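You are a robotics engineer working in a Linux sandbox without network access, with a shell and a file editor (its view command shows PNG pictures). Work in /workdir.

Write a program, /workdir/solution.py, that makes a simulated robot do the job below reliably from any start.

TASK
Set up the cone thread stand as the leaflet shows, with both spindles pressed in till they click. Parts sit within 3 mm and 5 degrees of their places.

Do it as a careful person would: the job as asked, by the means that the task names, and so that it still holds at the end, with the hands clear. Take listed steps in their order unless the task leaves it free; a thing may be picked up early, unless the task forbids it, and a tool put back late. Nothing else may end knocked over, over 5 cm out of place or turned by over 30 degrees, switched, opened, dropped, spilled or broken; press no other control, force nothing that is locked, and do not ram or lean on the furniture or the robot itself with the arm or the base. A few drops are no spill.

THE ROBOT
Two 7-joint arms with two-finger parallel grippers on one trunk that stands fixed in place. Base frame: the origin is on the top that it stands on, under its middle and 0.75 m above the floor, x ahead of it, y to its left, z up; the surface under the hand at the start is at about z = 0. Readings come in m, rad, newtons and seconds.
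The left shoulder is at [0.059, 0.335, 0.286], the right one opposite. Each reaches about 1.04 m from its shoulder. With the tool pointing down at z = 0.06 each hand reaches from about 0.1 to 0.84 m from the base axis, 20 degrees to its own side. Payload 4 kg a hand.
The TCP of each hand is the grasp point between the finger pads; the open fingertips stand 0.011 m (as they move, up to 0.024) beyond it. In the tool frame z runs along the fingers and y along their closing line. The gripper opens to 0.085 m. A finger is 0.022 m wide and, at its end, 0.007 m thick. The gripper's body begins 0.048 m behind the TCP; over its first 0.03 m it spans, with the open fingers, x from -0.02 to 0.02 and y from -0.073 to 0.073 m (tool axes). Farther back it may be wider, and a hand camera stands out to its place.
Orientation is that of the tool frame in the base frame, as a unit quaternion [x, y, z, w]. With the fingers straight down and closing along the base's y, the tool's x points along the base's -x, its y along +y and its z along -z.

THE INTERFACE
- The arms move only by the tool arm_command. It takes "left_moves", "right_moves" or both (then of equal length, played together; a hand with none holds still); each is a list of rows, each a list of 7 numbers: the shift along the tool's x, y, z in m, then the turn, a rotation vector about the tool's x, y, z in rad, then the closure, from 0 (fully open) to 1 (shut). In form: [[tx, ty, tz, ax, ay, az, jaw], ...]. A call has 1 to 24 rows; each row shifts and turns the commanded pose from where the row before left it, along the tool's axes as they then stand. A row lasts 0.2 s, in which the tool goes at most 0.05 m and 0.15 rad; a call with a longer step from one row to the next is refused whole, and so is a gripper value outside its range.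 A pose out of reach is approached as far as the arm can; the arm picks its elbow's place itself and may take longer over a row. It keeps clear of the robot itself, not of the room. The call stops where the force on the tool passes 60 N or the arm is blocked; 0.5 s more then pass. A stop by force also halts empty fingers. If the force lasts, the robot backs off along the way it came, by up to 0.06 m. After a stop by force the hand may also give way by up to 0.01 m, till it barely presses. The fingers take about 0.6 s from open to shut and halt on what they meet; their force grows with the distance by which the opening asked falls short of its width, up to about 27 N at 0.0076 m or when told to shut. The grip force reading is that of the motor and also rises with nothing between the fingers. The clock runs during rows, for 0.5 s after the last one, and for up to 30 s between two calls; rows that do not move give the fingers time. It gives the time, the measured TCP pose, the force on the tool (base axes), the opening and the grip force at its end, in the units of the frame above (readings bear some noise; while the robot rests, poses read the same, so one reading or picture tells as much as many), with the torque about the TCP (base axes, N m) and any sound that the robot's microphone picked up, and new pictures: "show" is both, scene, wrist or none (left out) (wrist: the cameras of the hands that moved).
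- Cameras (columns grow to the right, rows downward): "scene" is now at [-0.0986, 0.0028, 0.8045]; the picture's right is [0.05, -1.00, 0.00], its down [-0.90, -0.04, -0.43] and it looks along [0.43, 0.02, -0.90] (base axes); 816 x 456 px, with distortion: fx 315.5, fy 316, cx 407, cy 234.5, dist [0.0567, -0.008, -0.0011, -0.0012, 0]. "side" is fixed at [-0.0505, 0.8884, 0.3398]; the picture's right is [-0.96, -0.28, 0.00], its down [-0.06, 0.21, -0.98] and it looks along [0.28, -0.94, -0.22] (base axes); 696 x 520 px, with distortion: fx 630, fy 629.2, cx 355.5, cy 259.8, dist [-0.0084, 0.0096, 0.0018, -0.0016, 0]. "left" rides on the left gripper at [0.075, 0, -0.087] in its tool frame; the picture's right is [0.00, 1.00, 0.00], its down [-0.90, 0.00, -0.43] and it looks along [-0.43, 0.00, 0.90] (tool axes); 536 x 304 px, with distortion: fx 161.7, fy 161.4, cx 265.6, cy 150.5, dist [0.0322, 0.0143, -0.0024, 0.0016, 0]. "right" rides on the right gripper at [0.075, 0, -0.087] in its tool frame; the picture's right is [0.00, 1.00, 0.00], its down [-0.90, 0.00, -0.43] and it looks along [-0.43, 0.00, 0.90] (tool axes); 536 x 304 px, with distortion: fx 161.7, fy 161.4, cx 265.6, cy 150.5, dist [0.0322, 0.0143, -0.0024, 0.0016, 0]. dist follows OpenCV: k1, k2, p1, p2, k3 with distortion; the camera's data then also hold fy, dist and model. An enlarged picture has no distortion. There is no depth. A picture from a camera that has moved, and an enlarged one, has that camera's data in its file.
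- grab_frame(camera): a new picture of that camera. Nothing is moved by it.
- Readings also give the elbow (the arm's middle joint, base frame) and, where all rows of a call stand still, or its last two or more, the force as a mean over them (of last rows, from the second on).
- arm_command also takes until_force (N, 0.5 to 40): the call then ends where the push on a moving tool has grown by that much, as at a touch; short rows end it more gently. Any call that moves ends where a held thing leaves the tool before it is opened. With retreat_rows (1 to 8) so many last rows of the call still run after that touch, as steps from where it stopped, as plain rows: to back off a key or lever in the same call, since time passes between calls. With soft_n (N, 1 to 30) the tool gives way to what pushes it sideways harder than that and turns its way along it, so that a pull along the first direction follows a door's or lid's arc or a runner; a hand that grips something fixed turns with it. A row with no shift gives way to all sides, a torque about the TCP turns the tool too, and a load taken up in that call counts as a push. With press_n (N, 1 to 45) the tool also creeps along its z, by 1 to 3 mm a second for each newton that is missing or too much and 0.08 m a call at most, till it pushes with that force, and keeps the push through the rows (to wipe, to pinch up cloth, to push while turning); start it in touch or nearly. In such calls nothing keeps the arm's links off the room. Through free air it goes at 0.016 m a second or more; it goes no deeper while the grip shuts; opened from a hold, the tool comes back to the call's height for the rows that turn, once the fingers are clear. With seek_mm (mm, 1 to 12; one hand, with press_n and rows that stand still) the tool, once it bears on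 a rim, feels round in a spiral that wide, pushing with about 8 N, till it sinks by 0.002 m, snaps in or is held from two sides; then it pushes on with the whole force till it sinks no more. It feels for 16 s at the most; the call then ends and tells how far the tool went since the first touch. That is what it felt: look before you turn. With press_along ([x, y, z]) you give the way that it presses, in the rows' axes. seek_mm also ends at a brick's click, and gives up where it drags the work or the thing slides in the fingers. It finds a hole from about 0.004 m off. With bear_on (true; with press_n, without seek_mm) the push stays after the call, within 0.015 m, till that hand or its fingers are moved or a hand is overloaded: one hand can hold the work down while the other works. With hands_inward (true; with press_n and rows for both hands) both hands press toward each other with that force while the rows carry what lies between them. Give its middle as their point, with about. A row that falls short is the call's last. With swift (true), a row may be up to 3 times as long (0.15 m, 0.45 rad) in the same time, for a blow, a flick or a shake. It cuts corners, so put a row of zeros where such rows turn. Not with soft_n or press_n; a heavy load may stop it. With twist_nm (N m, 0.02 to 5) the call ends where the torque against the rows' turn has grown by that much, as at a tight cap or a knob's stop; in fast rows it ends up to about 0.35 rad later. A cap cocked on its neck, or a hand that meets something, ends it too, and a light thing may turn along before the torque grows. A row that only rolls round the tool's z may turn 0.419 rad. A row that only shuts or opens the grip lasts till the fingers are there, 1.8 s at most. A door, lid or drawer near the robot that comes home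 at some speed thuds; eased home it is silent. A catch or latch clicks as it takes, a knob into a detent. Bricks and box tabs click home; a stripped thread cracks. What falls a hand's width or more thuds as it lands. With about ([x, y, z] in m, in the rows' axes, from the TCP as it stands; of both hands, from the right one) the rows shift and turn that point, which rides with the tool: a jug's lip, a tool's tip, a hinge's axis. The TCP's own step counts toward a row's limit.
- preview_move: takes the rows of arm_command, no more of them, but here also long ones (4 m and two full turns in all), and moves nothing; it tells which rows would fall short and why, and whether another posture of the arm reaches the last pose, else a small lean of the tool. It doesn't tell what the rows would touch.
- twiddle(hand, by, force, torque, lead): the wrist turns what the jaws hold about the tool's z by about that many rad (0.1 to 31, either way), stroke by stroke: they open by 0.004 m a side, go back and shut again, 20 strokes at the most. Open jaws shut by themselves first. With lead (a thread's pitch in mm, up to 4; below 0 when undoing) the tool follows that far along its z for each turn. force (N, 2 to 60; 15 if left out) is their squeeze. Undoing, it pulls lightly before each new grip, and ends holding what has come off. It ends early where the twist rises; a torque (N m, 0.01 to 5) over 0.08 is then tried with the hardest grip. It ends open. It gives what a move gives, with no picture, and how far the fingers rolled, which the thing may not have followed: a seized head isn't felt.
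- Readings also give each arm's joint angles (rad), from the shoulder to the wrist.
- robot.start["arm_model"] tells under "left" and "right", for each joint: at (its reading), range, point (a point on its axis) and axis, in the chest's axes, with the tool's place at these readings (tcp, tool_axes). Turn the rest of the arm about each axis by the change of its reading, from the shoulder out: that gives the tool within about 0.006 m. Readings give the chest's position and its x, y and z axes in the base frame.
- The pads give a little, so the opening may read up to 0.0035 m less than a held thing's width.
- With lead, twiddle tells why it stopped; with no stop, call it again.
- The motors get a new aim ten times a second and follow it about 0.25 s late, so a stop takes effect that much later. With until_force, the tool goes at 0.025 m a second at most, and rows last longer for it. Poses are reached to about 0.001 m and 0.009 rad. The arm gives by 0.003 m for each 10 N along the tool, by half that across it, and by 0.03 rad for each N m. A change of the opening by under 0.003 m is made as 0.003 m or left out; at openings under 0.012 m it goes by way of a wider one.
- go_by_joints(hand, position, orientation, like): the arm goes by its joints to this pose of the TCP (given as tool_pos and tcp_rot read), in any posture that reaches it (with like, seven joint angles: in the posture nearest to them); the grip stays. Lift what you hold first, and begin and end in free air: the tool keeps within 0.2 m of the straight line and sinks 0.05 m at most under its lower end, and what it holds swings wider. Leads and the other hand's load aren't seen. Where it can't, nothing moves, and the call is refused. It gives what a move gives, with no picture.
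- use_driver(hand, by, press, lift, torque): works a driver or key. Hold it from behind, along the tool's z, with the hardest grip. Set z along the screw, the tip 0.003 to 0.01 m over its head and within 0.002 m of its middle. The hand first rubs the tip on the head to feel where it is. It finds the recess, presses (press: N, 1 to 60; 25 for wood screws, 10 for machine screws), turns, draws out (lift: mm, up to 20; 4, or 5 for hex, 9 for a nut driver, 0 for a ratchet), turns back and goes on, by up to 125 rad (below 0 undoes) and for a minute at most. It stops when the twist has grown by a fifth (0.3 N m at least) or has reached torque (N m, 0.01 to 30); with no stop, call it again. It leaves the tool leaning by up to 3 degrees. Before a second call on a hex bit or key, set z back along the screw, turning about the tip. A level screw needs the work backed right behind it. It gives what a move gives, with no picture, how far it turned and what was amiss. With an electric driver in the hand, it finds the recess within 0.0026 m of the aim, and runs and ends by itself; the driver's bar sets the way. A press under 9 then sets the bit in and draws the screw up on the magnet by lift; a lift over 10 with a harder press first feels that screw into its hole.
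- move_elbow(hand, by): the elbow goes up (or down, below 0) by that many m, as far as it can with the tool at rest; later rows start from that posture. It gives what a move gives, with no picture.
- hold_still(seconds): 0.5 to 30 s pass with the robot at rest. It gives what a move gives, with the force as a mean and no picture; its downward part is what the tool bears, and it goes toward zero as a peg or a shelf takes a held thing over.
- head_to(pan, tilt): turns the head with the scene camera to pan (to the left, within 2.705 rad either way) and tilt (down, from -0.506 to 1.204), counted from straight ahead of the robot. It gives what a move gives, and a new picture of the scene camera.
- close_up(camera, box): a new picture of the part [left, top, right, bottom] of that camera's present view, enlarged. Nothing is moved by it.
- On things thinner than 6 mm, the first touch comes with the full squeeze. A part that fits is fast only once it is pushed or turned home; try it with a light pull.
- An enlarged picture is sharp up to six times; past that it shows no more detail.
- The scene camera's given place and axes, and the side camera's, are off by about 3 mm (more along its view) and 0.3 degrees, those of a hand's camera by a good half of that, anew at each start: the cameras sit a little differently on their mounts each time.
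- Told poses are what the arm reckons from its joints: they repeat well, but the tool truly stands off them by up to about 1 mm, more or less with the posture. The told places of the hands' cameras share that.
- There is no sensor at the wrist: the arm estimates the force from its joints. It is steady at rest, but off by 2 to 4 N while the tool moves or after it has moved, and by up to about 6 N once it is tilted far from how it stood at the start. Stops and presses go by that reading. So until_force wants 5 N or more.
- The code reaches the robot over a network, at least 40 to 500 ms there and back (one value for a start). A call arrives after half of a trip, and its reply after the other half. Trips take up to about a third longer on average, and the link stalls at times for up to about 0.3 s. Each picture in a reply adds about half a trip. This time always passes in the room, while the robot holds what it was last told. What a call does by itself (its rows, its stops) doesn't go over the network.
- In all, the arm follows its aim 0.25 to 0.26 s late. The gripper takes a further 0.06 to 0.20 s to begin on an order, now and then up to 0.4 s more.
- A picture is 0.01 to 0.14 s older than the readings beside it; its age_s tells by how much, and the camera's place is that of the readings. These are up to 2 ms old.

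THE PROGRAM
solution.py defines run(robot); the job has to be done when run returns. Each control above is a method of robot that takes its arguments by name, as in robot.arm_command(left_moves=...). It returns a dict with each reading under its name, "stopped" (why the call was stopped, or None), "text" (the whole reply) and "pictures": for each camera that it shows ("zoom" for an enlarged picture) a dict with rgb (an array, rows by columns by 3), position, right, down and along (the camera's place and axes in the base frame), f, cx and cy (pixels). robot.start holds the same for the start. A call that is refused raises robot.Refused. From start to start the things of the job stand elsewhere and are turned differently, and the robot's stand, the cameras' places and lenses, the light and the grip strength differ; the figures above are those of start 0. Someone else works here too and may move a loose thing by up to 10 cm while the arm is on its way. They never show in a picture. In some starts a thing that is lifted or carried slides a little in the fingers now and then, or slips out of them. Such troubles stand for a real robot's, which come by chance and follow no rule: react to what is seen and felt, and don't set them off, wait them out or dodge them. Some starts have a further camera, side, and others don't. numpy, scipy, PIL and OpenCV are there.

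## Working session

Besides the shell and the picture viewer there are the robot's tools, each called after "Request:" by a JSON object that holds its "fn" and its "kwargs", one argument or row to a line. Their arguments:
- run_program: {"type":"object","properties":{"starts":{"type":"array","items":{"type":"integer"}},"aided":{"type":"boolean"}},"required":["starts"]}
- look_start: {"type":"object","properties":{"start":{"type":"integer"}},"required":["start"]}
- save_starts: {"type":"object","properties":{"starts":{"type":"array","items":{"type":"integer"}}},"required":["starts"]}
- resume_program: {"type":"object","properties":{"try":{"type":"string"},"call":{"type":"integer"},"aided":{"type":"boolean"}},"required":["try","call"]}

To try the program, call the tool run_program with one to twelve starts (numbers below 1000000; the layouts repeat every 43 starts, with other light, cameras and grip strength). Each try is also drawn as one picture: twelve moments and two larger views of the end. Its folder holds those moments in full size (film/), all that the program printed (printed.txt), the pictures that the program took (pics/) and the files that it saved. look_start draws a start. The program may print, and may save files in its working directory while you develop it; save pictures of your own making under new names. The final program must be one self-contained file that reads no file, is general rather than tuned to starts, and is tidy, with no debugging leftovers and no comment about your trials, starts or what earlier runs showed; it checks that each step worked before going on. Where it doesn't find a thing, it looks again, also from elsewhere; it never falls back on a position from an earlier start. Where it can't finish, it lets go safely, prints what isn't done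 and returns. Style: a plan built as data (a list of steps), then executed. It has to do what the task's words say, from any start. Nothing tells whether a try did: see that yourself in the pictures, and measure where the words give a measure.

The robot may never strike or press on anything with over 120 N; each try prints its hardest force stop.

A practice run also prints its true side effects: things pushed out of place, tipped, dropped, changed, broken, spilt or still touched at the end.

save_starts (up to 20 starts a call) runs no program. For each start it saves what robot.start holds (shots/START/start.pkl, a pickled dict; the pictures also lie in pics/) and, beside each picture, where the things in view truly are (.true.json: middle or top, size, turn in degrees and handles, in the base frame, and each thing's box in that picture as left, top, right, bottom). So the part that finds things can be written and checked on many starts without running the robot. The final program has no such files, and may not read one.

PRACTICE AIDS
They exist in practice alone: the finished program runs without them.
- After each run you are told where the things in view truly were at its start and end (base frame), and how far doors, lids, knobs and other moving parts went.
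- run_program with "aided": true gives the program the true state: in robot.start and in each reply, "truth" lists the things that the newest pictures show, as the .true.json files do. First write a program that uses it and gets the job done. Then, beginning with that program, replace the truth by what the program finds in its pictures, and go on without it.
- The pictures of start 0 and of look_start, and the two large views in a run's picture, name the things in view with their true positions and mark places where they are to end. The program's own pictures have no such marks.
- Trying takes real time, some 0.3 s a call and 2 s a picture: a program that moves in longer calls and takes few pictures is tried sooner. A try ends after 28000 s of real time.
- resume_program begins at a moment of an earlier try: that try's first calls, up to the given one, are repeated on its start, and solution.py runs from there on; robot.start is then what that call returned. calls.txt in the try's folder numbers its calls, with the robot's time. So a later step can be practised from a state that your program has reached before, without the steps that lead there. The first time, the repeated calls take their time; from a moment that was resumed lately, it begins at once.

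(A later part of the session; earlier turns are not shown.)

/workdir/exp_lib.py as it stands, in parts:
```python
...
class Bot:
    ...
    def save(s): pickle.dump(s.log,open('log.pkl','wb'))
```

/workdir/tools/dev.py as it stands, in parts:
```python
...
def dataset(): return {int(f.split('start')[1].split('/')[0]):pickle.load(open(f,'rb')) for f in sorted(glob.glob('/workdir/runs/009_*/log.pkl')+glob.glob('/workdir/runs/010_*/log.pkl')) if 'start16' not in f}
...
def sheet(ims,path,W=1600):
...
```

```bash
cd /workdir && cat src/c_vision.py src/d_chain.py tools/dev.py /tmp/cal.py
```

```text
# ---------------------------------------------------------------- pictures

class View:
    """An enlarged picture, the camera's pose, and what stands between the camera and the table."""

    def __init__(self, camera, picture, pose, doubt):
        self.camera = camera
        self.rgb = picture["rgb"].astype(np.float32)
        self.focal = picture["f"]
        self.centre = np.array([picture["cx"], picture["cy"]])
        self.size = np.array(self.rgb.shape[1::-1])
        self.pose = pose
        self.doubt = doubt
        self.screen = np.full(self.rgb.shape[:2], np.inf, np.float32)

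    def project(self, points):
        local = (points - self.pose[:3, 3]) @ self.pose[:3, :3]
        depth = np.maximum(local[..., 2], MM)
        return self.focal * local[..., :2] / depth[..., None] + self.centre, depth

    def screened(self, things):
        """The depth, pixel by pixel, behind which the robot or these things hide everything."""
        screen = self.screen.copy()
        solids = [self.project(carry(thing.pose, hull)) for thing in things for hull in thing.shape.hulls]
        for pixels, depth in sorted(solids, key=lambda solid: -solid[1].min()):
            ahead = depth > 0.01
            if ahead.sum() > 3:
                hull = cv2.convexHull(np.clip(pixels[ahead], -20000, 20000).astype(np.int32))
                cv2.fillConvexPoly(screen, hull, float(depth[ahead].min()))
        return np.minimum(cv2.erode(screen, np.ones((5, 5))), self.screen)

    def shows(self, points, screen):
        """Which of the points are in the picture and not hidden."""
        pixels, depth = self.project(points)
        inside = ((pixels > 3) & (pixels < self.size - 4)).all(-1)
        column, row = np.moveaxis(np.clip(pixels, 0, self.size - 1).astype(int), -1, 0)
        return inside & (depth < screen[row, column])


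def sample(image, pixels):
    """An image's values at a grid (rows, columns, 2) of pixel positions."""
    return cv2.remap(image, pixels.astype(np.float32), None, cv2.INTER_LINEAR, borderMode=cv2.BORDER_REPLICATE)


@dataclass
class Outline:
    """The edges of a shape that a camera would see, as weighted samples."""
    points: np.ndarray
    across: np.ndarray
    weight: np.ndarray
    rim: np.ndarray

    @classmethod
    def of(cls, shape, pose, view, most=260):
        eye = carry(inverse(pose), view.pose[:3, 3])
        rays = unit(eye - shape.edges[:, 0])
        facing = np.einsum("nfk,nk->nf", shape.edges[:, 2:], rays) > 0
        rim = facing[:, 0] != facing[:, 1]
        pick = np.flatnonzero(rim | (shape.sharp & facing[:, 0]))
        steps = np.geomspace(1.5 * MM, 0.12, 16)[:, None, None]
        pick = pick[shape.distance(shape.edges[pick, 0] + steps * rays[pick]).min(0) > -0.25 * MM]
        points = carry(pose, shape.edges[pick, 0])
        directions = shape.edges[pick, 1:] @ pose[:3, :3].T
        pixels = view.project(points)[0]
        along = view.project(points + MM * directions[:, 0])[0] - pixels
        outward = view.project(points + MM * (directions[:, 1] + directions[:, 2]))[0] - pixels
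        across = unit(along)[:, ::-1] * [1, -1]
        across *= np.where((across * outward).sum(1) < 0, -1, 1)[:, None]
        run = np.cumsum(np.linalg.norm(along, axis=1) * shape.length[pick] / MM)
        kept, repeats = np.unique(np.searchsorted(run, (np.arange(most) + 0.5) * run[-1] / most), return_counts=True)
        return cls(points[kept], across[kept], repeats * run[-1] / most, (rim & shape.toned)[pick[kept]])

    def part(self, keep):
        return Outline(self.points[keep], self.across[keep], self.weight[keep], self.rim[keep])


def edges_near(view, outline, reach):
    """Offsets (pixels) and strengths (0 to 1) of the clearest edges across each sample of an outline."""
    offsets = np.arange(-reach - 8, reach + 9.0)
    line = view.project(outline.points)[0][:, None] + offsets[:, None] * outline.across[:, None]
    along = (outline.across[:, ::-1] * [1, -1])[:, None]
    strips = np.stack([sample(view.rgb, line + step * along) for step in (-3, -1.5, 0, 1.5, 3)])
    colour = strips.mean(0)
    slope = gaussian_filter1d(colour, 1.0, axis=1, order=1) - gaussian_filter1d(colour, 3.0, axis=1, order=1)
    crossing = gaussian_filter1d(strips[3:].mean(0) - strips[:2].mean(0), 1.0, axis=1) / 4.5
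    level = gaussian_filter1d(colour.mean(2), 2.0, axis=1) + 60
    slope, crossing = (np.linalg.norm(each, axis=2) / level for each in (slope, crossing))
    noise = max(np.percentile(slope, 35), 0.0012)
    before, here, after = slope[:, 7:-9], slope[:, 8:-8], slope[:, 9:-7]
    strength = np.clip(np.log(np.maximum(here, 1e-6) / (2 * noise)) / np.log(10), 0, 1)
    strength *= ((here > before) & (here >= after)) / (1 + (0.7 * crossing[:, 8:-8] / (here + 1e-6)) ** 4)
    strength *= here > 0.4 * maximum_filter1d(slope, 9, axis=1)[:, 8:-8]
    place = offsets[8:-8] + np.clip((after - before) / np.maximum(4 * here - 2 * before - 2 * after, 1e-9), -0.5, 0.5)
    best = np.argsort(-strength, axis=1)[:, :min(6, 2 + reach // 5)]
    return np.take_along_axis(place, best, 1), np.take_along_axis(strength, best, 1)


@dataclass
class Play:
    """How far a pose may be off: shifts (mm) and turns (degrees) along and about the axes of a pivot."""
    shift: tuple
    turn: tuple
    pivot: np.ndarray

    @property
    def scale(self):
        return np.concatenate([MM * np.array(self.shift), DEG * np.array(self.turn)])

    def moved(self, pose, amounts):
        return self.pivot @ frame(*(amounts * self.scale).reshape(2, 3)) @ inverse(self.pivot) @ pose


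@dataclass
class Match:
    """A fitted pose, with the share of its outline that each view shows and how well that lies on edges."""
    pose: np.ndarray
    shown: np.ndarray
    agreed: np.ndarray
    spread: np.ndarray

    @property
    def quality(self):
        return float(self.agreed @ self.shown / max(self.shown.sum(), 0.35))


def climb(slopes, places, strengths, starts, widths):
    """From each start, the nearest amounts at which the outline lies on edges; the best of them and its spread."""
    amounts, count = starts, starts.shape[1]
    products = (slopes[:, :, None] * slopes[:, None]).reshape(len(slopes), -1)
    for width in widths:
        pull = strengths * np.exp(-0.5 * (((amounts @ slopes.T)[..., None] - places) / width) ** 2)
        nearest = pull.argmax(2)
        pull = np.take_along_axis(pull, nearest[..., None], 2)[..., 0]
        score = pull.sum(1) - 0.25 * (amounts ** 2).sum(1)
        normal = (pull @ products).reshape(-1, count, count) / width + np.eye(count)
        aim = (pull * places[np.arange(len(places)), nearest]) @ slopes / width
        amounts = np.linalg.solve(normal, aim[..., None])[..., 0]
    return amounts[score.argmax()], np.linalg.inv(normal[score.argmax()])


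def fit(shape, pose, views, play, others=()):
    """Move a shape, within its play, till its outline lies on the edges in the views."""
    screens = [view.screened(others) for view in views]
    amounts, spread = np.zeros(6 + 2 * len(views)), np.eye(6)
    shown, agreed = np.zeros((2, len(views)))
    for stage in range(4):
        now = play.moved(pose, amounts[:6])
        nudged = [play.moved(pose, amounts[:6] + 0.01 * step) @ inverse(now) for step in np.eye(6)]
        rows, widest = [], 1
        for index, (view, screen) in enumerate(zip(views, screens)):
            whole = Outline.of(shape, now, view)
            outline = whole.part(view.shows(whole.points, screen))
            shown[index], agreed[index] = outline.weight.sum() / whole.weight.sum(), 0
            if len(outline.points) < 8:
                continue
            pixels, depth = view.project(outline.points)
            slopes = np.zeros((len(pixels), len(amounts)))
            for k, nudge in enumerate(nudged):
                slopes[:, k] = ((view.project(carry(nudge, outline.points))[0] - pixels) * outline.across).sum(1) / 0.01
            slopes[:, 6 + 2 * index:8 + 2 * index] = outline.across * view.doubt * view.focal / depth[:, None]
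            drift = slopes[:, 6:] @ amounts[6:]
            reach = np.clip(2.5 * np.linalg.norm(slopes, axis=1).max(), 5, 70) if stage == 0 else 7 - stage
            widest = max(widest, reach)
            places, strengths = edges_near(view, outline, int(reach + np.abs(drift).max()))
            hits = (np.minimum(2 * strengths, 1) * np.exp(-0.5 * ((places - drift[:, None]) / 1.2) ** 2)).max(1)
            agreed[index] = np.average(hits, weights=outline.weight)
            strengths *= outline.weight[:, None] * min(1 / 8, 90 / whole.weight.sum())
            padding = ((0, 0), (0, 6 - places.shape[1]))
            rows.append((slopes, np.pad(places + (slopes[:, :6] @ amounts[:6])[:, None], padding),
                         np.pad(strengths, padding)))
        if not rows or stage == 3:
            break
        starts, widths = amounts[None], [2, 1.5, 1.2, 1, 1]
        if stage == 0:
            starts = np.random.default_rng(0).normal(size=(120, len(amounts))) * np.linspace(0, 1.4, 120)[:, None]
            widths = np.geomspace(max(widest / 8, 2), 1.5, 9)
        amounts, spread = climb(*(np.concatenate(column) for column in zip(*rows)), starts, widths)
    return Match(play.moved(pose, amounts[:6]), shown, agreed, np.sqrt(np.diag(spread)[:6]) * play.scale)


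# ---------------------------------------------------------------- arm kinematics

class Chain:
    """Forward and inverse kinematics of one arm, for many postures at once."""

    def __init__(self, model, chest):
        self.at = np.array(model["at"])
        self.low, self.high = np.array(model["range"]).T
        self.points = carry(chest, model["point"])
        self.axes = unit(np.array(model["axis"]) @ chest[:3, :3].T)
        tool = frame(model["tcp"], Rotation.from_matrix(np.array(model["tool_axes"]).T).as_rotvec())
        self.tool = chest @ tool
        self.shoulder = self.points[1]

    def forward(self, joints):
        """Each joint's point and axis, and the tool's pose, for rows of joint angles."""
        angles = np.atleast_2d(joints) - self.at
        turn = np.tile(np.eye(3), (len(angles), 1, 1))
        shift = np.zeros((len(angles), 3))
        points, axes = [], []
        for angle, point, axis in zip(angles.T, self.points, self.axes):
            points.append(turn @ point + shift)
            axes.append(turn @ axis)
            cross = np.cross(np.eye(3), axis)
            angle = angle[:, None, None]
            turn = turn @ (np.eye(3) + np.sin(angle) * cross + (1 - np.cos(angle)) * (cross @ cross))
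            shift = points[-1] - turn @ point
        tools = np.tile(np.eye(4), (len(angles), 1, 1))
        tools[:, :3, :3] = turn @ self.tool[:3, :3]
        tools[:, :3, 3] = turn @ self.tool[:3, 3] + shift
        return np.stack(points, 1), np.stack(axes, 1), tools

    def solve(self, tools, seeds, rounds=14):
        """Joint angles near the seeds that reach the tool poses, and which of them do."""
        joints = np.array(seeds, float)
        for _ in range(rounds):
            points, axes, now = self.forward(joints)
            turn = Rotation.from_matrix(tools[:, :3, :3] @ now[:, :3, :3].transpose(0, 2, 1)).as_rotvec()
            error = np.concatenate([tools[:, :3, 3] - now[:, :3, 3], 0.3 * turn], 1)
            if np.abs(error).max() < 1e-4:
                break
            slope = np.concatenate([np.cross(axes, now[:, None, :3, 3] - points), 0.3 * axes], 2)
            normal = slope.transpose(0, 2, 1) @ slope + 1e-4 * np.eye(6)
            step = (slope @ np.linalg.solve(normal, error[..., None]))[..., 0]
            joints += step / np.maximum(1, np.abs(step).max(1, keepdims=True) / 0.6)
        return joints, np.abs(error).max(1) < MM

    def margin(self, joints):
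        """How far the joint that is nearest to its end is from it."""
        return np.minimum(joints - self.low, self.high - joints).min(-1)

    def postures(self, tools, swivel, flip):
        """First guesses for the joints: the elbow up and swung by swivel, the wrist flipped or not."""
        points, axes, rest = (each[0] for each in self.forward(np.zeros(7)))
        upper, fore, hand = np.diff([*points[1::2, 2], rest[2, 3]])
        line = tools[:, :3, 3] - hand * tools[:, :3, 2] - self.shoulder
        reach = np.clip(np.linalg.norm(line, axis=1, keepdims=True), upper - fore + 0.01, upper + fore - 0.001)
        line = unit(line)
        side = unit(np.cross(UP, line))
        bulge = np.cos(swivel)[:, None] * np.cross(line, side) + np.sin(swivel)[:, None] * side
        along = (upper ** 2 - fore ** 2 + reach ** 2) / (2 * reach)
        first = (along * line + np.sqrt(upper ** 2 - along ** 2) * bulge) / upper
        second = (reach * line - upper * first) / fore
        hinge = unit(np.cross(first, second))
        arm = np.stack([np.cross(hinge, first), hinge, first], 2)
        forearm = np.stack([np.cross(hinge, second), hinge, second], 2)
        wrist = forearm.transpose(0, 2, 1) @ tools[:, :3, :3] @ rest[:3, :3].T
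        elbow = np.arccos(np.clip((first * second).sum(1, keepdims=True), -1, 1))
        behind = (first[:, :2] * line[:, :2]).sum(1) < 0
        joints = np.hstack([self.ball_joint(arm, behind), elbow, self.ball_joint(wrist, flip)])
        joints[:, ::2] *= np.sign(axes[::2, 2])
        return joints

    @staticmethod
    def ball_joint(turns, flip):
        """The roll, bend and roll that make up each turn."""
        sign = np.where(flip, -1.0, 1.0)
        return np.stack([np.arctan2(sign * turns[:, 1, 2], sign * turns[:, 0, 2]),
                         sign * np.arccos(np.clip(turns[:, 2, 2], -1, 1)),
                         np.arctan2(sign * turns[:, 2, 1], -sign * turns[:, 2, 0])], 1)
import glob,pickle,sys,time,os
for _f in sorted(glob.glob('/workdir/src/*.py')): exec(compile(open(_f).read(),_f,'exec'))
from PIL import Image
np.set_printoptions(precision=3,suppress=True,linewidth=170)
def campose(p):
    T=np.eye(4);T[:3,:3]=Rotation.from_matrix(np.array([p['right'],p['down'],p['along']]).T).as_matrix();T[:3,3]=p['position'];return T
def mkview(p,doubt=0.0): return View(p['cam'],p,campose(p),doubt)
def dataset(): return {int(f.split('start')[1].split('/')[0]):pickle.load(open(f,'rb')) for f in sorted(glob.glob('/workdir/runs/009_*/log.pkl')+glob.glob('/workdir/runs/010_*/log.pkl')) if 'start16' not in f}
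def truth(d,name): return [t for t in d['start']['truth'] if t['name']==name]
def tpose(t,z=0): return frame([t['centre'][0],t['centre'][1],z],UP*t['yaw']*DEG)
def overlay(view,items,k=2,crop=None,mask=False):
    im=view.rgb.astype(np.uint8).copy()
    if mask: im[np.isfinite(view.screen)]//=2
    im=cv2.resize(im,None,fx=k,fy=k,interpolation=cv2.INTER_CUBIC);allp=[]
    for shape,pose,col in items:
        o=Outline.of(shape,pose,view);px=view.project(o.points)[0];allp.append(px)
        for u in px:
            if np.abs(u).max()<5000: cv2.circle(im,tuple(int(round(c*16)) for c in (u+0.5)*k-0.5),12,col,-1,cv2.LINE_AA,4)
    if crop is not None and allp:
        px=np.concatenate(allp)*k;lo=np.maximum(px.min(0)-crop,0).astype(int);hi=(px.max(0)+crop).astype(int)
        c=im[lo[1]:max(hi[1],0),lo[0]:max(hi[0],0)]
        if c.size: im=c
    return im
def sheet(ims,path,W=1600):
    x=y=h=0;pos=[]
    for im in ims:
        if x+im.shape[1]>W and x>0: x=0;y+=h;h=0
        pos.append((x,y));x+=im.shape[1]+2;h=max(h,im.shape[0]+2)
    m=Image.new('RGB',(W,y+h))
    for im,p in zip(ims,pos): m.paste(Image.fromarray(im),p)
    m.save(path)
exec(open('/workdir/tools/dev.py').read())
D=dataset()
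W5=pickle.load(open('/workdir/runs/005_start0/log.pkl','rb'))
def base(hx=98,hy=50,r=8,top=22,hole=59,hr=4.4,bh=13,bt=34,sh=5.5,lx=30,ly=7,lc=-38,z0=2):
    return (Shape().body([(r,z0),(r,top)],half=(hx-r,hy-r)).block((-bh,bh),(-bh,bh),(top,bt)).mark((hole,0,top),hr).mark((-hole,0,top),hr)
       .mark((0,0,bt),half=(sh,sh)).mark((0,lc,top+.5),half=(lx,ly)))
def tune(build,par,cases,rounds=2,step=(0.6,0.2)):
    # cases: (view,pose,play)
    for rd in range(rounds):
        sh=build(**par);ms=[fit(sh,p,[v],pl) for v,p,pl in cases]
        print('quality',np.round([m.quality for m in ms],2))
        def sc(par):
            sh=build(**par);t=0
            for (v,_,_),m in zip(cases,ms):
                o=Outline.of(sh,m.pose,v,500);o=o.part(v.shows(o.points,v.screen));pl,st=edges_near(v,o,4)
                t+=np.average((st*np.exp(-.5*(pl/(1.5 if rd==0 else 1))**2)).max(1),weights=o.weight)
            return t
        cur=sc(par)
        for k in par:
            for s in (step[0],-step[0],step[1],-step[1]):
                for _ in range(8):
                    q=dict(par);q[k]=round(q[k]+s,2);n=sc(q)
                    if n>cur+1e-4: par,cur=q,n
                    else: break
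        print(par,cur/len(cases))
    return par,ms
if __name__=='__main__':
    cases=[]
    for s,d in list(D.items())[:8]:
        P=tpose(truth(d,'thread stand base')[0])
        for p in d['views']:
            if p['tag']=='thread stand base' and p['cam']!='right': cases.append((mkview(p),P,Play((3,3,3),(.4,.4,.6),P)))
    P=frame([0.286,0.059,0],UP*-107*DEG)
    for p in W5[:6]: cases.append((mkview(p),P,Play((2,2,2),(.4,.4,.6),P)))
    t=time.time()
    par,ms=tune(base,dict(hx=98,hy=50,r=8,top=22,hole=59,hr=4.4,bh=13,bt=34,sh=5.5,lx=30,ly=7,lc=-38,z0=2),cases)
    print(time.time()-t)
    print(np.array([(m.pose[:3,3]-c[1][:3,3])*1000 for m,c in zip(ms,cases)]).mean(0))
    sh=base(**par)
    sheet([overlay(cases[i][0],[(sh,ms[i].pose,(255,0,255))],k,20) for i,k in((0,1),(1,2),(-2,2),(-1,2))],'/tmp/o.png')
```

```bash
cd /workdir && cat exp_lib.py exp4.py && cat shots/0/pics/000_scene.true.json 2>/dev/null | head -120; ls shots/0 shots/0/pics
```

```text
import numpy as np, pickle
from scipy.spatial.transform import Rotation as Rot
CAM_P=np.array([0.075,0,-0.087]); CAM_R=np.array([[0,1,0],[-0.9015,0,-0.4327],[-0.4327,0,0.9015]]).T
def proj(p,P):
    R=np.array([p['right'],p['down'],p['along']]);q=(np.array(P)-p['position'])@R.T
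    x=q[...,0]/q[...,2];y=q[...,1]/q[...,2]
    k1,k2,p1,p2,k3=p.get('dist',[0]*5);r2=x*x+y*y;d=1+k1*r2+k2*r2*r2
    return np.stack([p['f']*(x*d+2*p1*x*y+p2*(r2+2*x*x))+p['cx'],p.get('fy',p['f'])*(y*d+p1*(r2+2*y*y)+2*p2*x*y)+p['cy']],-1)
def down(yaw,tilt=0):
    # tool x (camera side) points to azimuth yaw; tilt>0 leans the hand body toward the camera side
    x=np.array([np.cos(yaw),np.sin(yaw),0]);z=np.array([0,0,-1.])
    R=np.array([x,np.cross(z,x),z]).T
    return R@Rot.from_rotvec([0,-tilt,0]).as_matrix()
class Bot:
    def __init__(s,robot):
        s.r=robot; s.last=robot.start; s.jaw={'left':0,'right':0}; s.pics=dict(robot.start['pictures']); s.log=[]
    def pose(s,h): return np.array(s.last[h+'_tool_pos']),Rot.from_quat(s.last[h+'_tcp_rot']).as_matrix()
    def cmd(s,h,rows,tag='',**kw):
        s.last=s.r.arm_command(**{h+'_moves':[list(map(float,r)) for r in rows]},**kw); s.pics.update(s.last.get('pictures') or {})
        L=s.last; extra=[l for l in L['text'].split('\n') if not l.startswith(('left_','right_','chest','head pan','t:','left joints','right joints'))]
        print(tag,h,L['t'],L[h+'_tool_pos'],L[h+'_tcp_rot'],'F',L[h+'_wrist_force'],'w',L[h+'_grip_width'],L[h+'_gripper_force'],(L['stopped'] or '')[:70],[e[:300] for e in extra if 'truth' not in e and not e.startswith('stopped')])
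        return L
    def go(s,h,p,R=None,step=0.04,tag='',**kw):
        p0,R0=s.pose(h); R=R0 if R is None else R; p=np.array(p,float)
        w=Rot.from_matrix(R0.T@R).as_rotvec()
        n=max(1,int(np.ceil(max(np.linalg.norm(p-p0)/step,np.linalg.norm(w)/0.14))))
        rows=[[*((R0@Rot.from_rotvec(w*i/n).as_matrix()).T@(p-p0)/n),*(w/n),s.jaw[h]] for i in range(n)]
        for i in range(0,n,24): L=s.cmd(h,rows[i:i+24],tag=tag,**kw)
        return L
    def grip(s,h,width):
        s.jaw[h]=float(np.clip(1-width/0.085,0,1)); return s.cmd(h,[[0]*6+[s.jaw[h]]],tag='grip')
    def zoom(s,cam,P,half,tag=''):
        if cam in('left','right'):
            p,R=s.pose(cam); c=dict(s.pics[cam]); A=R@CAM_R; c.update(position=p+R@CAM_P,right=A[:,0],down=A[:,1],along=A[:,2])
        else: c=s.pics[cam]
        u=proj(c,P); r=c['f']*half/((np.array(P)-c['position'])@c['along']); H,W=c['rgb'].shape[:2]
        rx=r*W/H
        box=[max(0,u[0]-rx),max(0,u[1]-r),min(W,u[0]+rx),min(H,u[1]+r)]
        o=s.r.close_up(camera=cam,box=[int(round(b)) for b in box]); z=o['pictures']['zoom']
        print('zoom',len(s.log),tag,cam,np.round(box),z['f'])
        s.log.append(dict(z,tag=tag,cam=cam,pose={h:s.pose(h) for h in('left','right')},w={h:s.last[h+'_grip_width'] for h in('left','right')}))
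        return z
    def save(s): pickle.dump(s.log,open('log.pkl','wb'))
def run(robot):
    b=Bot(robot)
    try: go(b,robot)
    finally:
        pickle.dump(dict(views=b.log,state={k:v for k,v in b.last.items() if k not in('pictures','text')},start={k:v for k,v in robot.start.items() if k!='pictures'}),open('log.pkl','wb'))
def go(b,robot):
    st=robot.start
    ch={h:Chain(st['arm_model'][h],frame(st['chest position'])) for h in HANDS}
    rows={}
    for h,y in zip(HANDS,(0.33,-0.40)):
        p,R=b.pose(h);T0=np.eye(4);T0[:3,:3]=R;T0[:3,3]=p
        T1=T0.copy();T1[2,3]=0.37
        T=np.eye(4);T[:3,:3]=down(0);T[:3,3]=[0.35,y,0.37]
        q1=ch[h].solve(T1[None],[st[h+'_joint angles']])[0][0]
        q2=ch[h].solve(T[None],ch[h].postures(T[None],np.zeros(1),np.zeros(1,bool)))[0][0]
        P=[blend(T0,T1,s) for s in np.linspace(0,1,4)]+[blend(T1,T,0)]*0
        # straight line, roll the way the joints like
        w=turn_between(T1,T)
        if (w[2]*np.sign(ch[h].forward(np.zeros(7))[1][0,6,2])>0)!=(q2[6]>q1[6]): w=w-2*np.pi*unit(w)
        for s in np.linspace(0,1,21)[1:]:
            X=T1@frame(turn=s*w);X[:3,3]=T1[:3,3]+s*(T[:3,3]-T1[:3,3]);P.append(X)
        rows[h]=[[*(inverse(a)@c)[:3,3],*turn_between(a,c),0] for a,c in zip(P,P[1:])]
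    big=max(np.linalg.norm(np.array(rows[h])[:,3:6],axis=1).max() for h in HANDS)
    k=2 if big>0.149 else 1
    def split(r):
        if k==1: return [r]
        half=np.array(r[3:6])/2; return [[*(np.array(r[:3])/2),*half,0],[*(Rot.from_rotvec(-half).apply(np.array(r[:3])/2)),*half,0]]
    rows={h:[list(map(float,x)) for r in rows[h] for x in split(r)] for h in HANDS}
    for i in range(0,len(rows['left']),24):
        b.last=robot.arm_command(left_moves=rows['left'][i:i+24],right_moves=rows['right'][i:i+24])
    print([l[:200] for l in b.last['text'].split('\n') if 'reach' in l],[b.last[h+'_joint angles'] for h in HANDS])
    b.last=robot.head_to(pan=-0.15,tilt=1.12); b.pics.update(b.last['pictures'])
    b.log.append(dict(b.pics['scene'],tag='raw',cam='scene'))
    b.zoom('scene',[0.27,-0.38,0.0],0.29,'tile');b.zoom('scene',[0.27,0.22,0.0],0.29,'tile')
    b.zoom('right',[0.28,-0.42,0.0],0.25,'tile');b.zoom('left',[0.28,0.25,0.0],0.25,'tile')
    for h in HANDS:
        p,R=b.pose(h); b.zoom(h,p+R@[0,0,0.0],0.035,'fingers')
    for t in st['truth']['things'] if isinstance(st['truth'],dict) else st['truth']:
        if t['name'] in('thread stand base','spindle board','thread cone board'):
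            b.zoom('scene',np.array(t['centre'])+[0,0,0.03],0.11 if 'base' in t['name'] else 0.16,t['name'])
            if 'base' in t['name']:
                for h in HANDS: b.zoom(h,t['centre'],0.11,t['name'])
{"time_s": 0.0, "things": [{"name": "thread stand base", "centre": [0.286, 0.059, 0.017], "size": [0.196, 0.1, 0.034], "yaw": -107.0, "tilt": 0, "foot_top_z": [0.0, 0.034], "box": [354, 207, 432, 260]}, {"name": "cone holder", "centre": [0.176, 0.29, 0.027], "size": [0.044, 0.042, 0.037], "yaw": 155.0, "tilt": 0, "foot_top_z": [0.008, 0.045], "box": [295, 256, 313, 274]}, {"name": "thread cone", "centre": [0.069, -0.235, 0.043], "size": [0.054, 0.052, 0.085], "yaw": 147.0, "tilt": 0, "foot_top_z": [0.0, 0.085], "box": [495, 303, 523, 329]}, {"name": "cone holder", "centre": [0.288, 0.242, 0.027], "size": [0.044, 0.042, 0.037], "yaw": -79.0, "tilt": 0, "foot_top_z": [0.008, 0.045], "box": [321, 219, 337, 237]}, {"name": "thread cone", "centre": [0.254, -0.159, 0.051], "size": [0.054, 0.052, 0.085], "yaw": -34.0, "tilt": 0, "foot_top_z": [0.008, 0.093], "box": [463, 229, 485, 256]}, {"name": "guide mast", "centre": [0.315, -0.195, 0.121], "size": [0.132, 0.014, 0.225], "yaw": -90.0, "tilt": 0, "foot_top_z": [0.008, 0.233], "box": [476, 178, 537, 226]}, {"name": "spindle", "centre": [0.31, 0.335, 0.051], "size": [0.008, 0.008, 0.085], "yaw": -90.0, "tilt": 0, "foot_top_z": [0.008, 0.093], "box": [286, 204, 297, 220]}, {"name": "spindle", "centre": [0.31, 0.285, 0.051], "size": [0.008, 0.008, 0.085], "yaw": -90.0, "tilt": 0, "foot_top_z": [0.008, 0.093], "box": [305, 205, 315, 221]}, {"name": "thread stand leaflet", "centre": [0.533, 0.166, 0.133], "size": [0.42, 0.193, 0.265], "yaw": -89.0, "tilt": 0, "foot_top_z": [0.0, 0.265], "box": [268, 71, 440, 190]}, {"name":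 "thread cone board", "centre": [0.255, -0.195, 0.017], "size": [0.18, 0.19, 0.034], "yaw": -90.0, "tilt": 0, "foot_top_z": [0.0, 0.034], "box": [451, 216, 521, 283]}, {"name": "spindle board", "centre": [0.255, 0.285, 0.012], "size": [0.16, 0.19, 0.024], "yaw": -90.0, "tilt": 0, "foot_top_z": [0.0, 0.024], "box": [275, 208, 346, 274]}]}shots/0:
pics
start.pkl

shots/0/pics:
000_left.json
000_left.png
000_left.true.json
000_right.json
000_right.png
000_right.true.json
000_scene.json
000_scene.png
000_scene.true.json
000_side.json
000_side.png
000_side.true.json
```

View /workdir/start0/pics/000_scene.png

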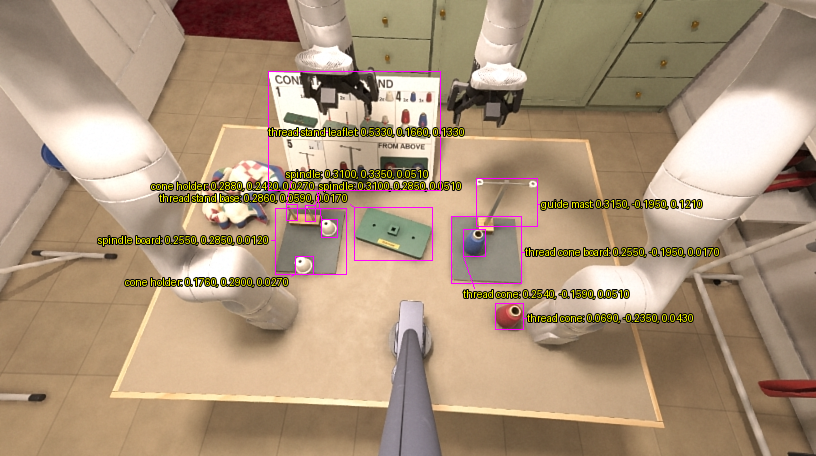

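View /workdir/start0/pics/000_side.png

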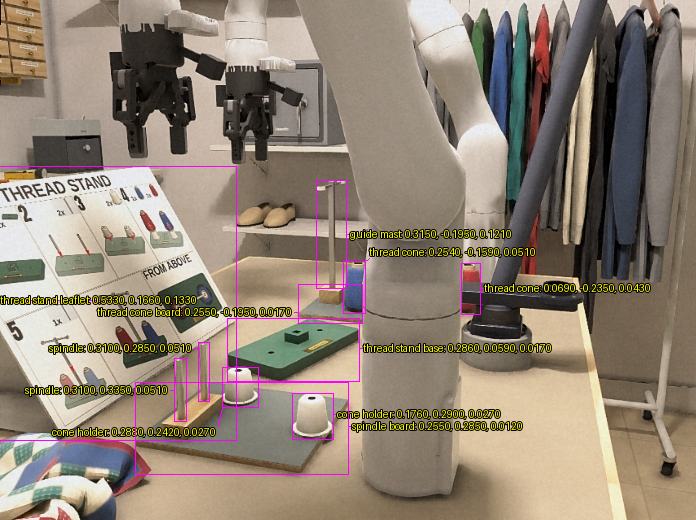

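```bash
cd /workdir && cat > /tmp/leaf.py <<'E'
import json,numpy as np,cv2
from PIL import Image
ims=[]
for s in list(range(12,24))+list(range(36,43)):
    t=json.load(open(f'shots/{s}/pics/000_scene.true.json'))['things']
    b=[x for x in t if 'leaflet' in x['name']][0]['box']
    im=Image.open(f'shots/{s}/pics/000_scene.png').convert('RGB').crop((b[0],b[1],b[2],b[3]))
    ims.append(im.resize((320,int(320*im.height/im.width)),Image.LANCZOS))
m=Image.new('RGB',(1600,4*240))
for i,im in enumerate(ims): m.paste(im,((i%5)*320,(i//5)*240))
m.save('/tmp/leaf.png')
E
python3 /tmp/leaf.py
```

```text
(no output)
```

View /tmp/leaf.png

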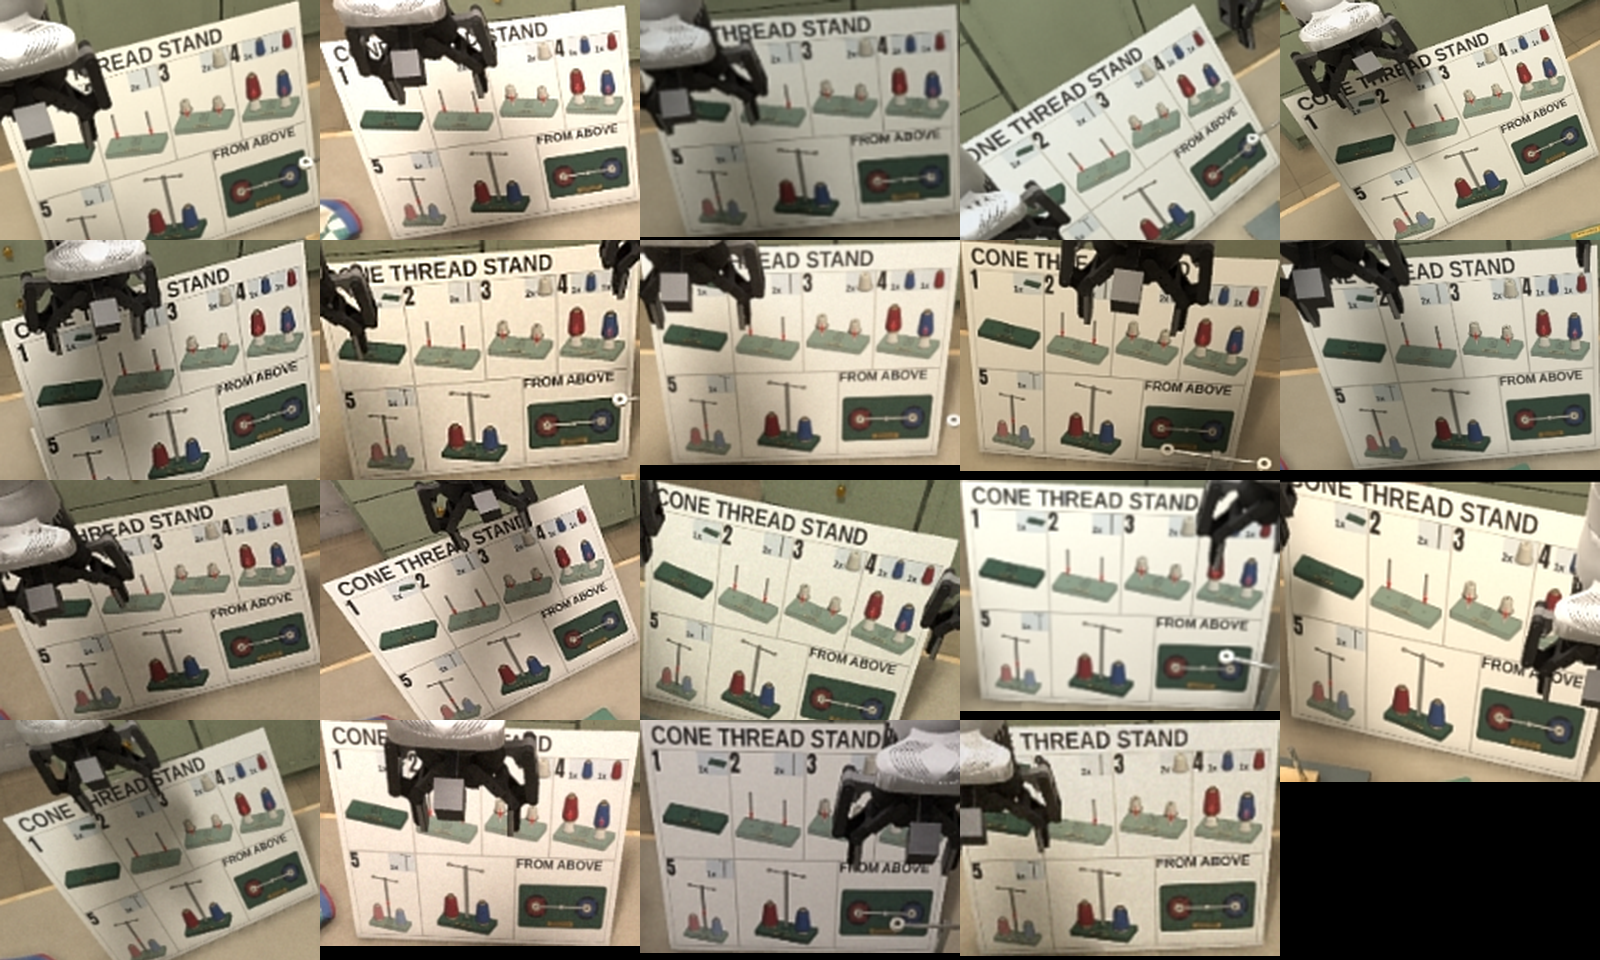

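```bash
cd /workdir && cat > /tmp/lay.py <<'E'
import json,glob,numpy as np
for s in range(43):
    T={}
    for f in glob.glob(f'shots/{s}/pics/*.true.json'):
        for t in json.load(open(f))['things']: T[(t['name'],tuple(t['centre']))]=t
    def g(n): return [t for k,t in T.items() if k[0]==n]
    f=lambda t:'(%d,%d%s)'%(t['centre'][0]*1000,t['centre'][1]*1000,(' t%d y%d'%(t['tilt'],t['yaw']) if t['tilt']>2 else ''))
    b=g('thread stand base')[0];m=g('guide mast')
    print(s,'B',f(b),int(b['yaw']),'S',*[f(t) for t in g('spindle')][:1],'H',*[f(t) for t in g('cone holder')],'C',*[f(t) for t in g('thread cone')],'M',*[f(t)+str(int(t['yaw'])) for t in m],'L',f(g('thread stand leaflet')[0]))
E
python3 /tmp/lay.py
```

```text
0 B (286,59) -107 S (310,335) H (176,290) (288,242) C (69,-235) (254,-159) M (315,-195)-90 L (533,166)
1 B (313,-12) -18 S (360,285) H (295,307) (217,177) C (251,-332) (287,-197) M (360,-247)-88 L (551,-81)
2 B (246,15) -72 S (362,322) H (373,146) (302,302) C (193,-362) (318,-164) M (377,-227)-84 L (569,97)
3 B (310,7) 6 S (376,307) H (314,279) (324,190) C (234,-365) (268,-159) M (363,-239)-91 L (576,-79)
4 B (254,-26) 147 S (337,301) H (413,200 t18 y8) (252,136 t18 y-13) C (199,-273) (261,-165) M (351,-241)-88 L (554,-52)
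5 B (235,25) 113 S (378,310) H (396,133) (234,207 t20 y111) C (236,-324) (160,-96 t96 y-162) M (354,-253)-91 L (546,-105)
6 B (232,-134) 166 S (308,139) H (156,34 t20 y-42) (366,46 t17 y20) C (199,-568 t96 y11) (257,-365) M (315,-395)-90 L (529,-222)
7 B (216,73) -54 S (332,355) H (145,232) (359,258) C (92,-215) (137,-21 t96 y-48) M (318,-214)-92 L (507,-15)
8 B (282,-25) 91 S (363,287) H (195,184) (380,194) C (136,-256 t96 y82) (288,-178) M (365,-245)-90 L (556,-86)
9 B (215,20) 158 S (344,285) H (302,210) (236,152) C (185,-297) (231,-187) M (380,-248)-93 L (579,-121)
10 B (218,-28) 84 S (360,285) H (244,138 t14 y65) (407,148 t18 y-25) C (160,-321) (293,-214) M (365,-245)-90 L (556,-8)
11 B (183,-180) 104 S (310,85) H (222,54) (300,-11) C (185,-483) (277,-411) M (334,-439)-87 L (521,-252)
12 B (305,-191) 21 S (360,135) H (269,169) (275,-6 t14 y30) C (238,-564 t96 y-21) (306,-327) M (363,-393)-89 L (537,-221)
13 B (236,12) -123 S (349,276) H (307,161) (275,297) C (158,-387 t96 y-53) (265,-181) M (349,-253)-95 L (566,87)
14 B (327,-1) 49 S (361,302) H (307,319) (279,165 t17 y164) C (255,-408 t96 y151) (296,-190) M (365,-245)-90 L (556,32)
15 B (239,-178) -64 S (360,135) H (350,39) (241,8) C (153,-542 t96 y137) (230,-379) M (365,-395)-90 L (537,-226)
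16 B (219,-227) 69 S (310,85) H (328,-61 t14 y-98) (245,-3) C (158,-617 t96 y-30) (183,-408) M (315,-445)-90 L (513,-174)
17 B (243,-125) 24 S (311,128) H (242,127) (201,25) C (194,-442) (131,-250 t96 y42) M (324,-389)-92 L (504,-201)
18 B (314,5) -124 S (358,275) H (360,162) (218,192) C (246,-281) (181,-112 t96 y42) M (395,-244)-87 L (559,-36)
19 B (331,-11) -110 S (366,293) H (237,252) (417,213 t17 y94) C (249,-289) (267,-184) M (376,-234)-83 L (569,3)
20 B (263,158) 155 S (294,445) H (250,383) (149,331) C (92,-213) (216,-1) M (304,-76)-90 L (518,79)
21 B (286,16) 16 S (304,329) H (204,318) (167,217) C (81,-217) (246,-129) M (329,-194)-84 L (517,69)
22 B (251,6) -10 S (350,278) H (242,327 t13 y80) (280,150) C (190,-337) (299,-196) M (379,-274)-94 L (547,55)
23 B (263,-105) 11 S (361,139) H (253,159) (274,62) C (221,-475) (258,-391) M (350,-406)-93 L (562,-45)
24 B (263,-159) -179 S (344,201) H (210,75) (338,86) C (260,-391) (242,-223 t63 y55) M (365,-345)-90 L (561,-94)
25 B (282,-13) 7 S (360,294) H (414,253 t16 y-126) (200,143) C (212,-292) (307,-214) M (368,-242)-93 L (589,-71)
26 B (250,-25) 176 S (360,278) H (254,329 t18 y20) (405,188 t15 y49) C (230,-310) (284,-193) M (360,-243)-91 L (584,4)
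27 B (311,-215) -2 S (363,76) H (292,65) (271,-58 t20 y-152) C (196,-589 t96 y-47) (165,-385 t96 y81) M (381,-456)-97 L (578,-144)
28 B (254,35) 4 S (374,302) H (242,249) (286,159 t19 y72) C (237,-319) (235,-88 t96 y-178) M (382,-242)-88 L (563,24)
29 B (245,21) -80 S (359,298) H (270,249) (407,213 t18 y-90) C (189,-419 t96 y152) (256,-100 t71 y-167) M (369,-248)-89 L (581,26)
30 B (227,-91) 93 S (325,185) H (208,188) (360,91 t17 y-19) C (170,-416) (213,-204 t64 y56) M (306,-340)-90 L (502,-16)
31 B (321,99) -133 S (360,385) H (413,328 t16 y-153) (279,284) C (145,-253) (280,-147) M (364,-134)-86 L (561,115)
32 B (228,-165) -60 S (363,145) H (374,28) (202,86 t15 y83) C (151,-424 t96 y-133) (170,-324 t96 y87) M (377,-448)-106 L (545,-28)
33 B (328,2) 5 S (343,307) H (263,173) (377,190) C (186,-296) (241,-181) M (376,-249)-95 L (562,20)
34 B (216,60) 80 S (304,361) H (186,330) (350,242) C (70,-233) (178,-163) M (315,-195)-90 L (502,-70)
35 B (330,12) -126 S (346,290) H (299,262) (337,190) C (133,-265 t96 y84) (276,-221) M (365,-245)-90 L (571,67)
36 B (232,110) 178 S (388,389) H (347,268) (225,306 t17 y21) C (97,-239) (224,15 t96 y168) M (368,-147)-90 L (567,162)
37 B (263,94) -35 S (360,385) H (290,390) (231,267) C (153,-242) (340,-89) M (389,-158)-103 L (582,31)
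38 B (297,123) 27 S (354,389) H (256,428 t18 y-110) (255,333) C (97,-185) (294,-60) M (371,-140)-93 L (546,177)
39 B (223,-16) 158 S (357,289) H (367,164) (237,314) C (257,-415 t96 y9) (263,-236) M (365,-245)-90 L (548,40)
40 B (339,14) 97 S (347,285) H (286,163) (213,205) C (229,-331) (153,-177 t96 y-108) M (373,-279)-100 L (546,90)
41 B (325,53) -2 S (364,387) H (206,243 t15 y-54) (413,409 t18 y-1) C (49,-212) (274,-117) M (365,-145)-90 L (578,33)
42 B (275,-24) -34 S (363,296) H (206,213 t17 y-161) (226,138 t13 y-73) C (147,-289 t96 y96) (318,-219) M (379,-255)-92 L (575,6)
```

```bash
cd /workdir && cat > /tmp/v.py <<'E'
exec(open('/workdir/tools/dev.py').read())
D=dataset()
ims=[]
for s in (4,5,11,20,24,27,32,36):
    d=D[s]
    t=[p for p in d['views'] if p['tag']=='tile']
    ims+= [cv2.resize(p['rgb'],None,fx=.49,fy=.49,interpolation=cv2.INTER_AREA) for p in (t[1],t[0])]
sheet(ims,'/tmp/o.png',1610)
m=D[4]['start']['arm_model']['left'];print(m['range']);print(D[4]['state'].keys())
for r in ('006','007'):
    W=pickle.load(open(f'/workdir/runs/{r}_start0/log.pkl','rb'));print(r,[(i,p['tag'],p['cam']) for i,p in enumerate(W)])
E
python3 /tmp/v.py
```

```text
[[-3.05433, 3.05433], [-2.19911, 2.19911], [-3.05433, 3.05433], [0.03491, 2.53073], [-3.05433, 3.05433], [-2.04204, 2.04204], [-3.05433, 3.05433]]
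dict_keys(['stopped', 't', 'left_tool_pos', 'left_tcp_rot', 'left_wrist_force', 'left_torque', 'left_grip_width', 'left_gripper_force', 'left_joint angles', 'left_elbow', 'right_tool_pos', 'right_tcp_rot', 'right_wrist_force', 'right_torque', 'right_grip_width', 'right_gripper_force', 'right_joint angles', 'right_elbow', 'chest position', 'chest axes', 'head pan, tilt', 'truth'])
006 [(0, 'held holder', 'left'), (1, 'held holder', 'side'), (2, 'under holder', 'side'), (3, 'hover', 'left'), (4, 'hover', 'side'), (5, 'hover', 'scene'), (6, 'down', 'side'), (7, 'done', 'side'), (8, 'mast top', 'right'), (9, 'cone', 'right'), (10, 'held cone', 'right'), (11, 'held cone', 'side'), (12, 'under cone', 'side'), (13, 'hover', 'right'), (14, 'hover', 'side'), (15, 'down', 'side'), (16, 'done', 'side'), (17, 'mast', 'right'), (18, 'mast', 'right'), (19, 'mast hover', 'right'), (20, 'mast hover', 'scene'), (21, 'mast hover', 'side'), (22, 'done', 'side')]
007 [(0, 'hand x', 'side'), (1, 'hand x', 'side'), (2, 'hand y', 'side'), (3, 'hand y', 'side'), (4, 'cone', 'side'), (5, 'cone', 'side'), (6, 'holder', 'side')]
```

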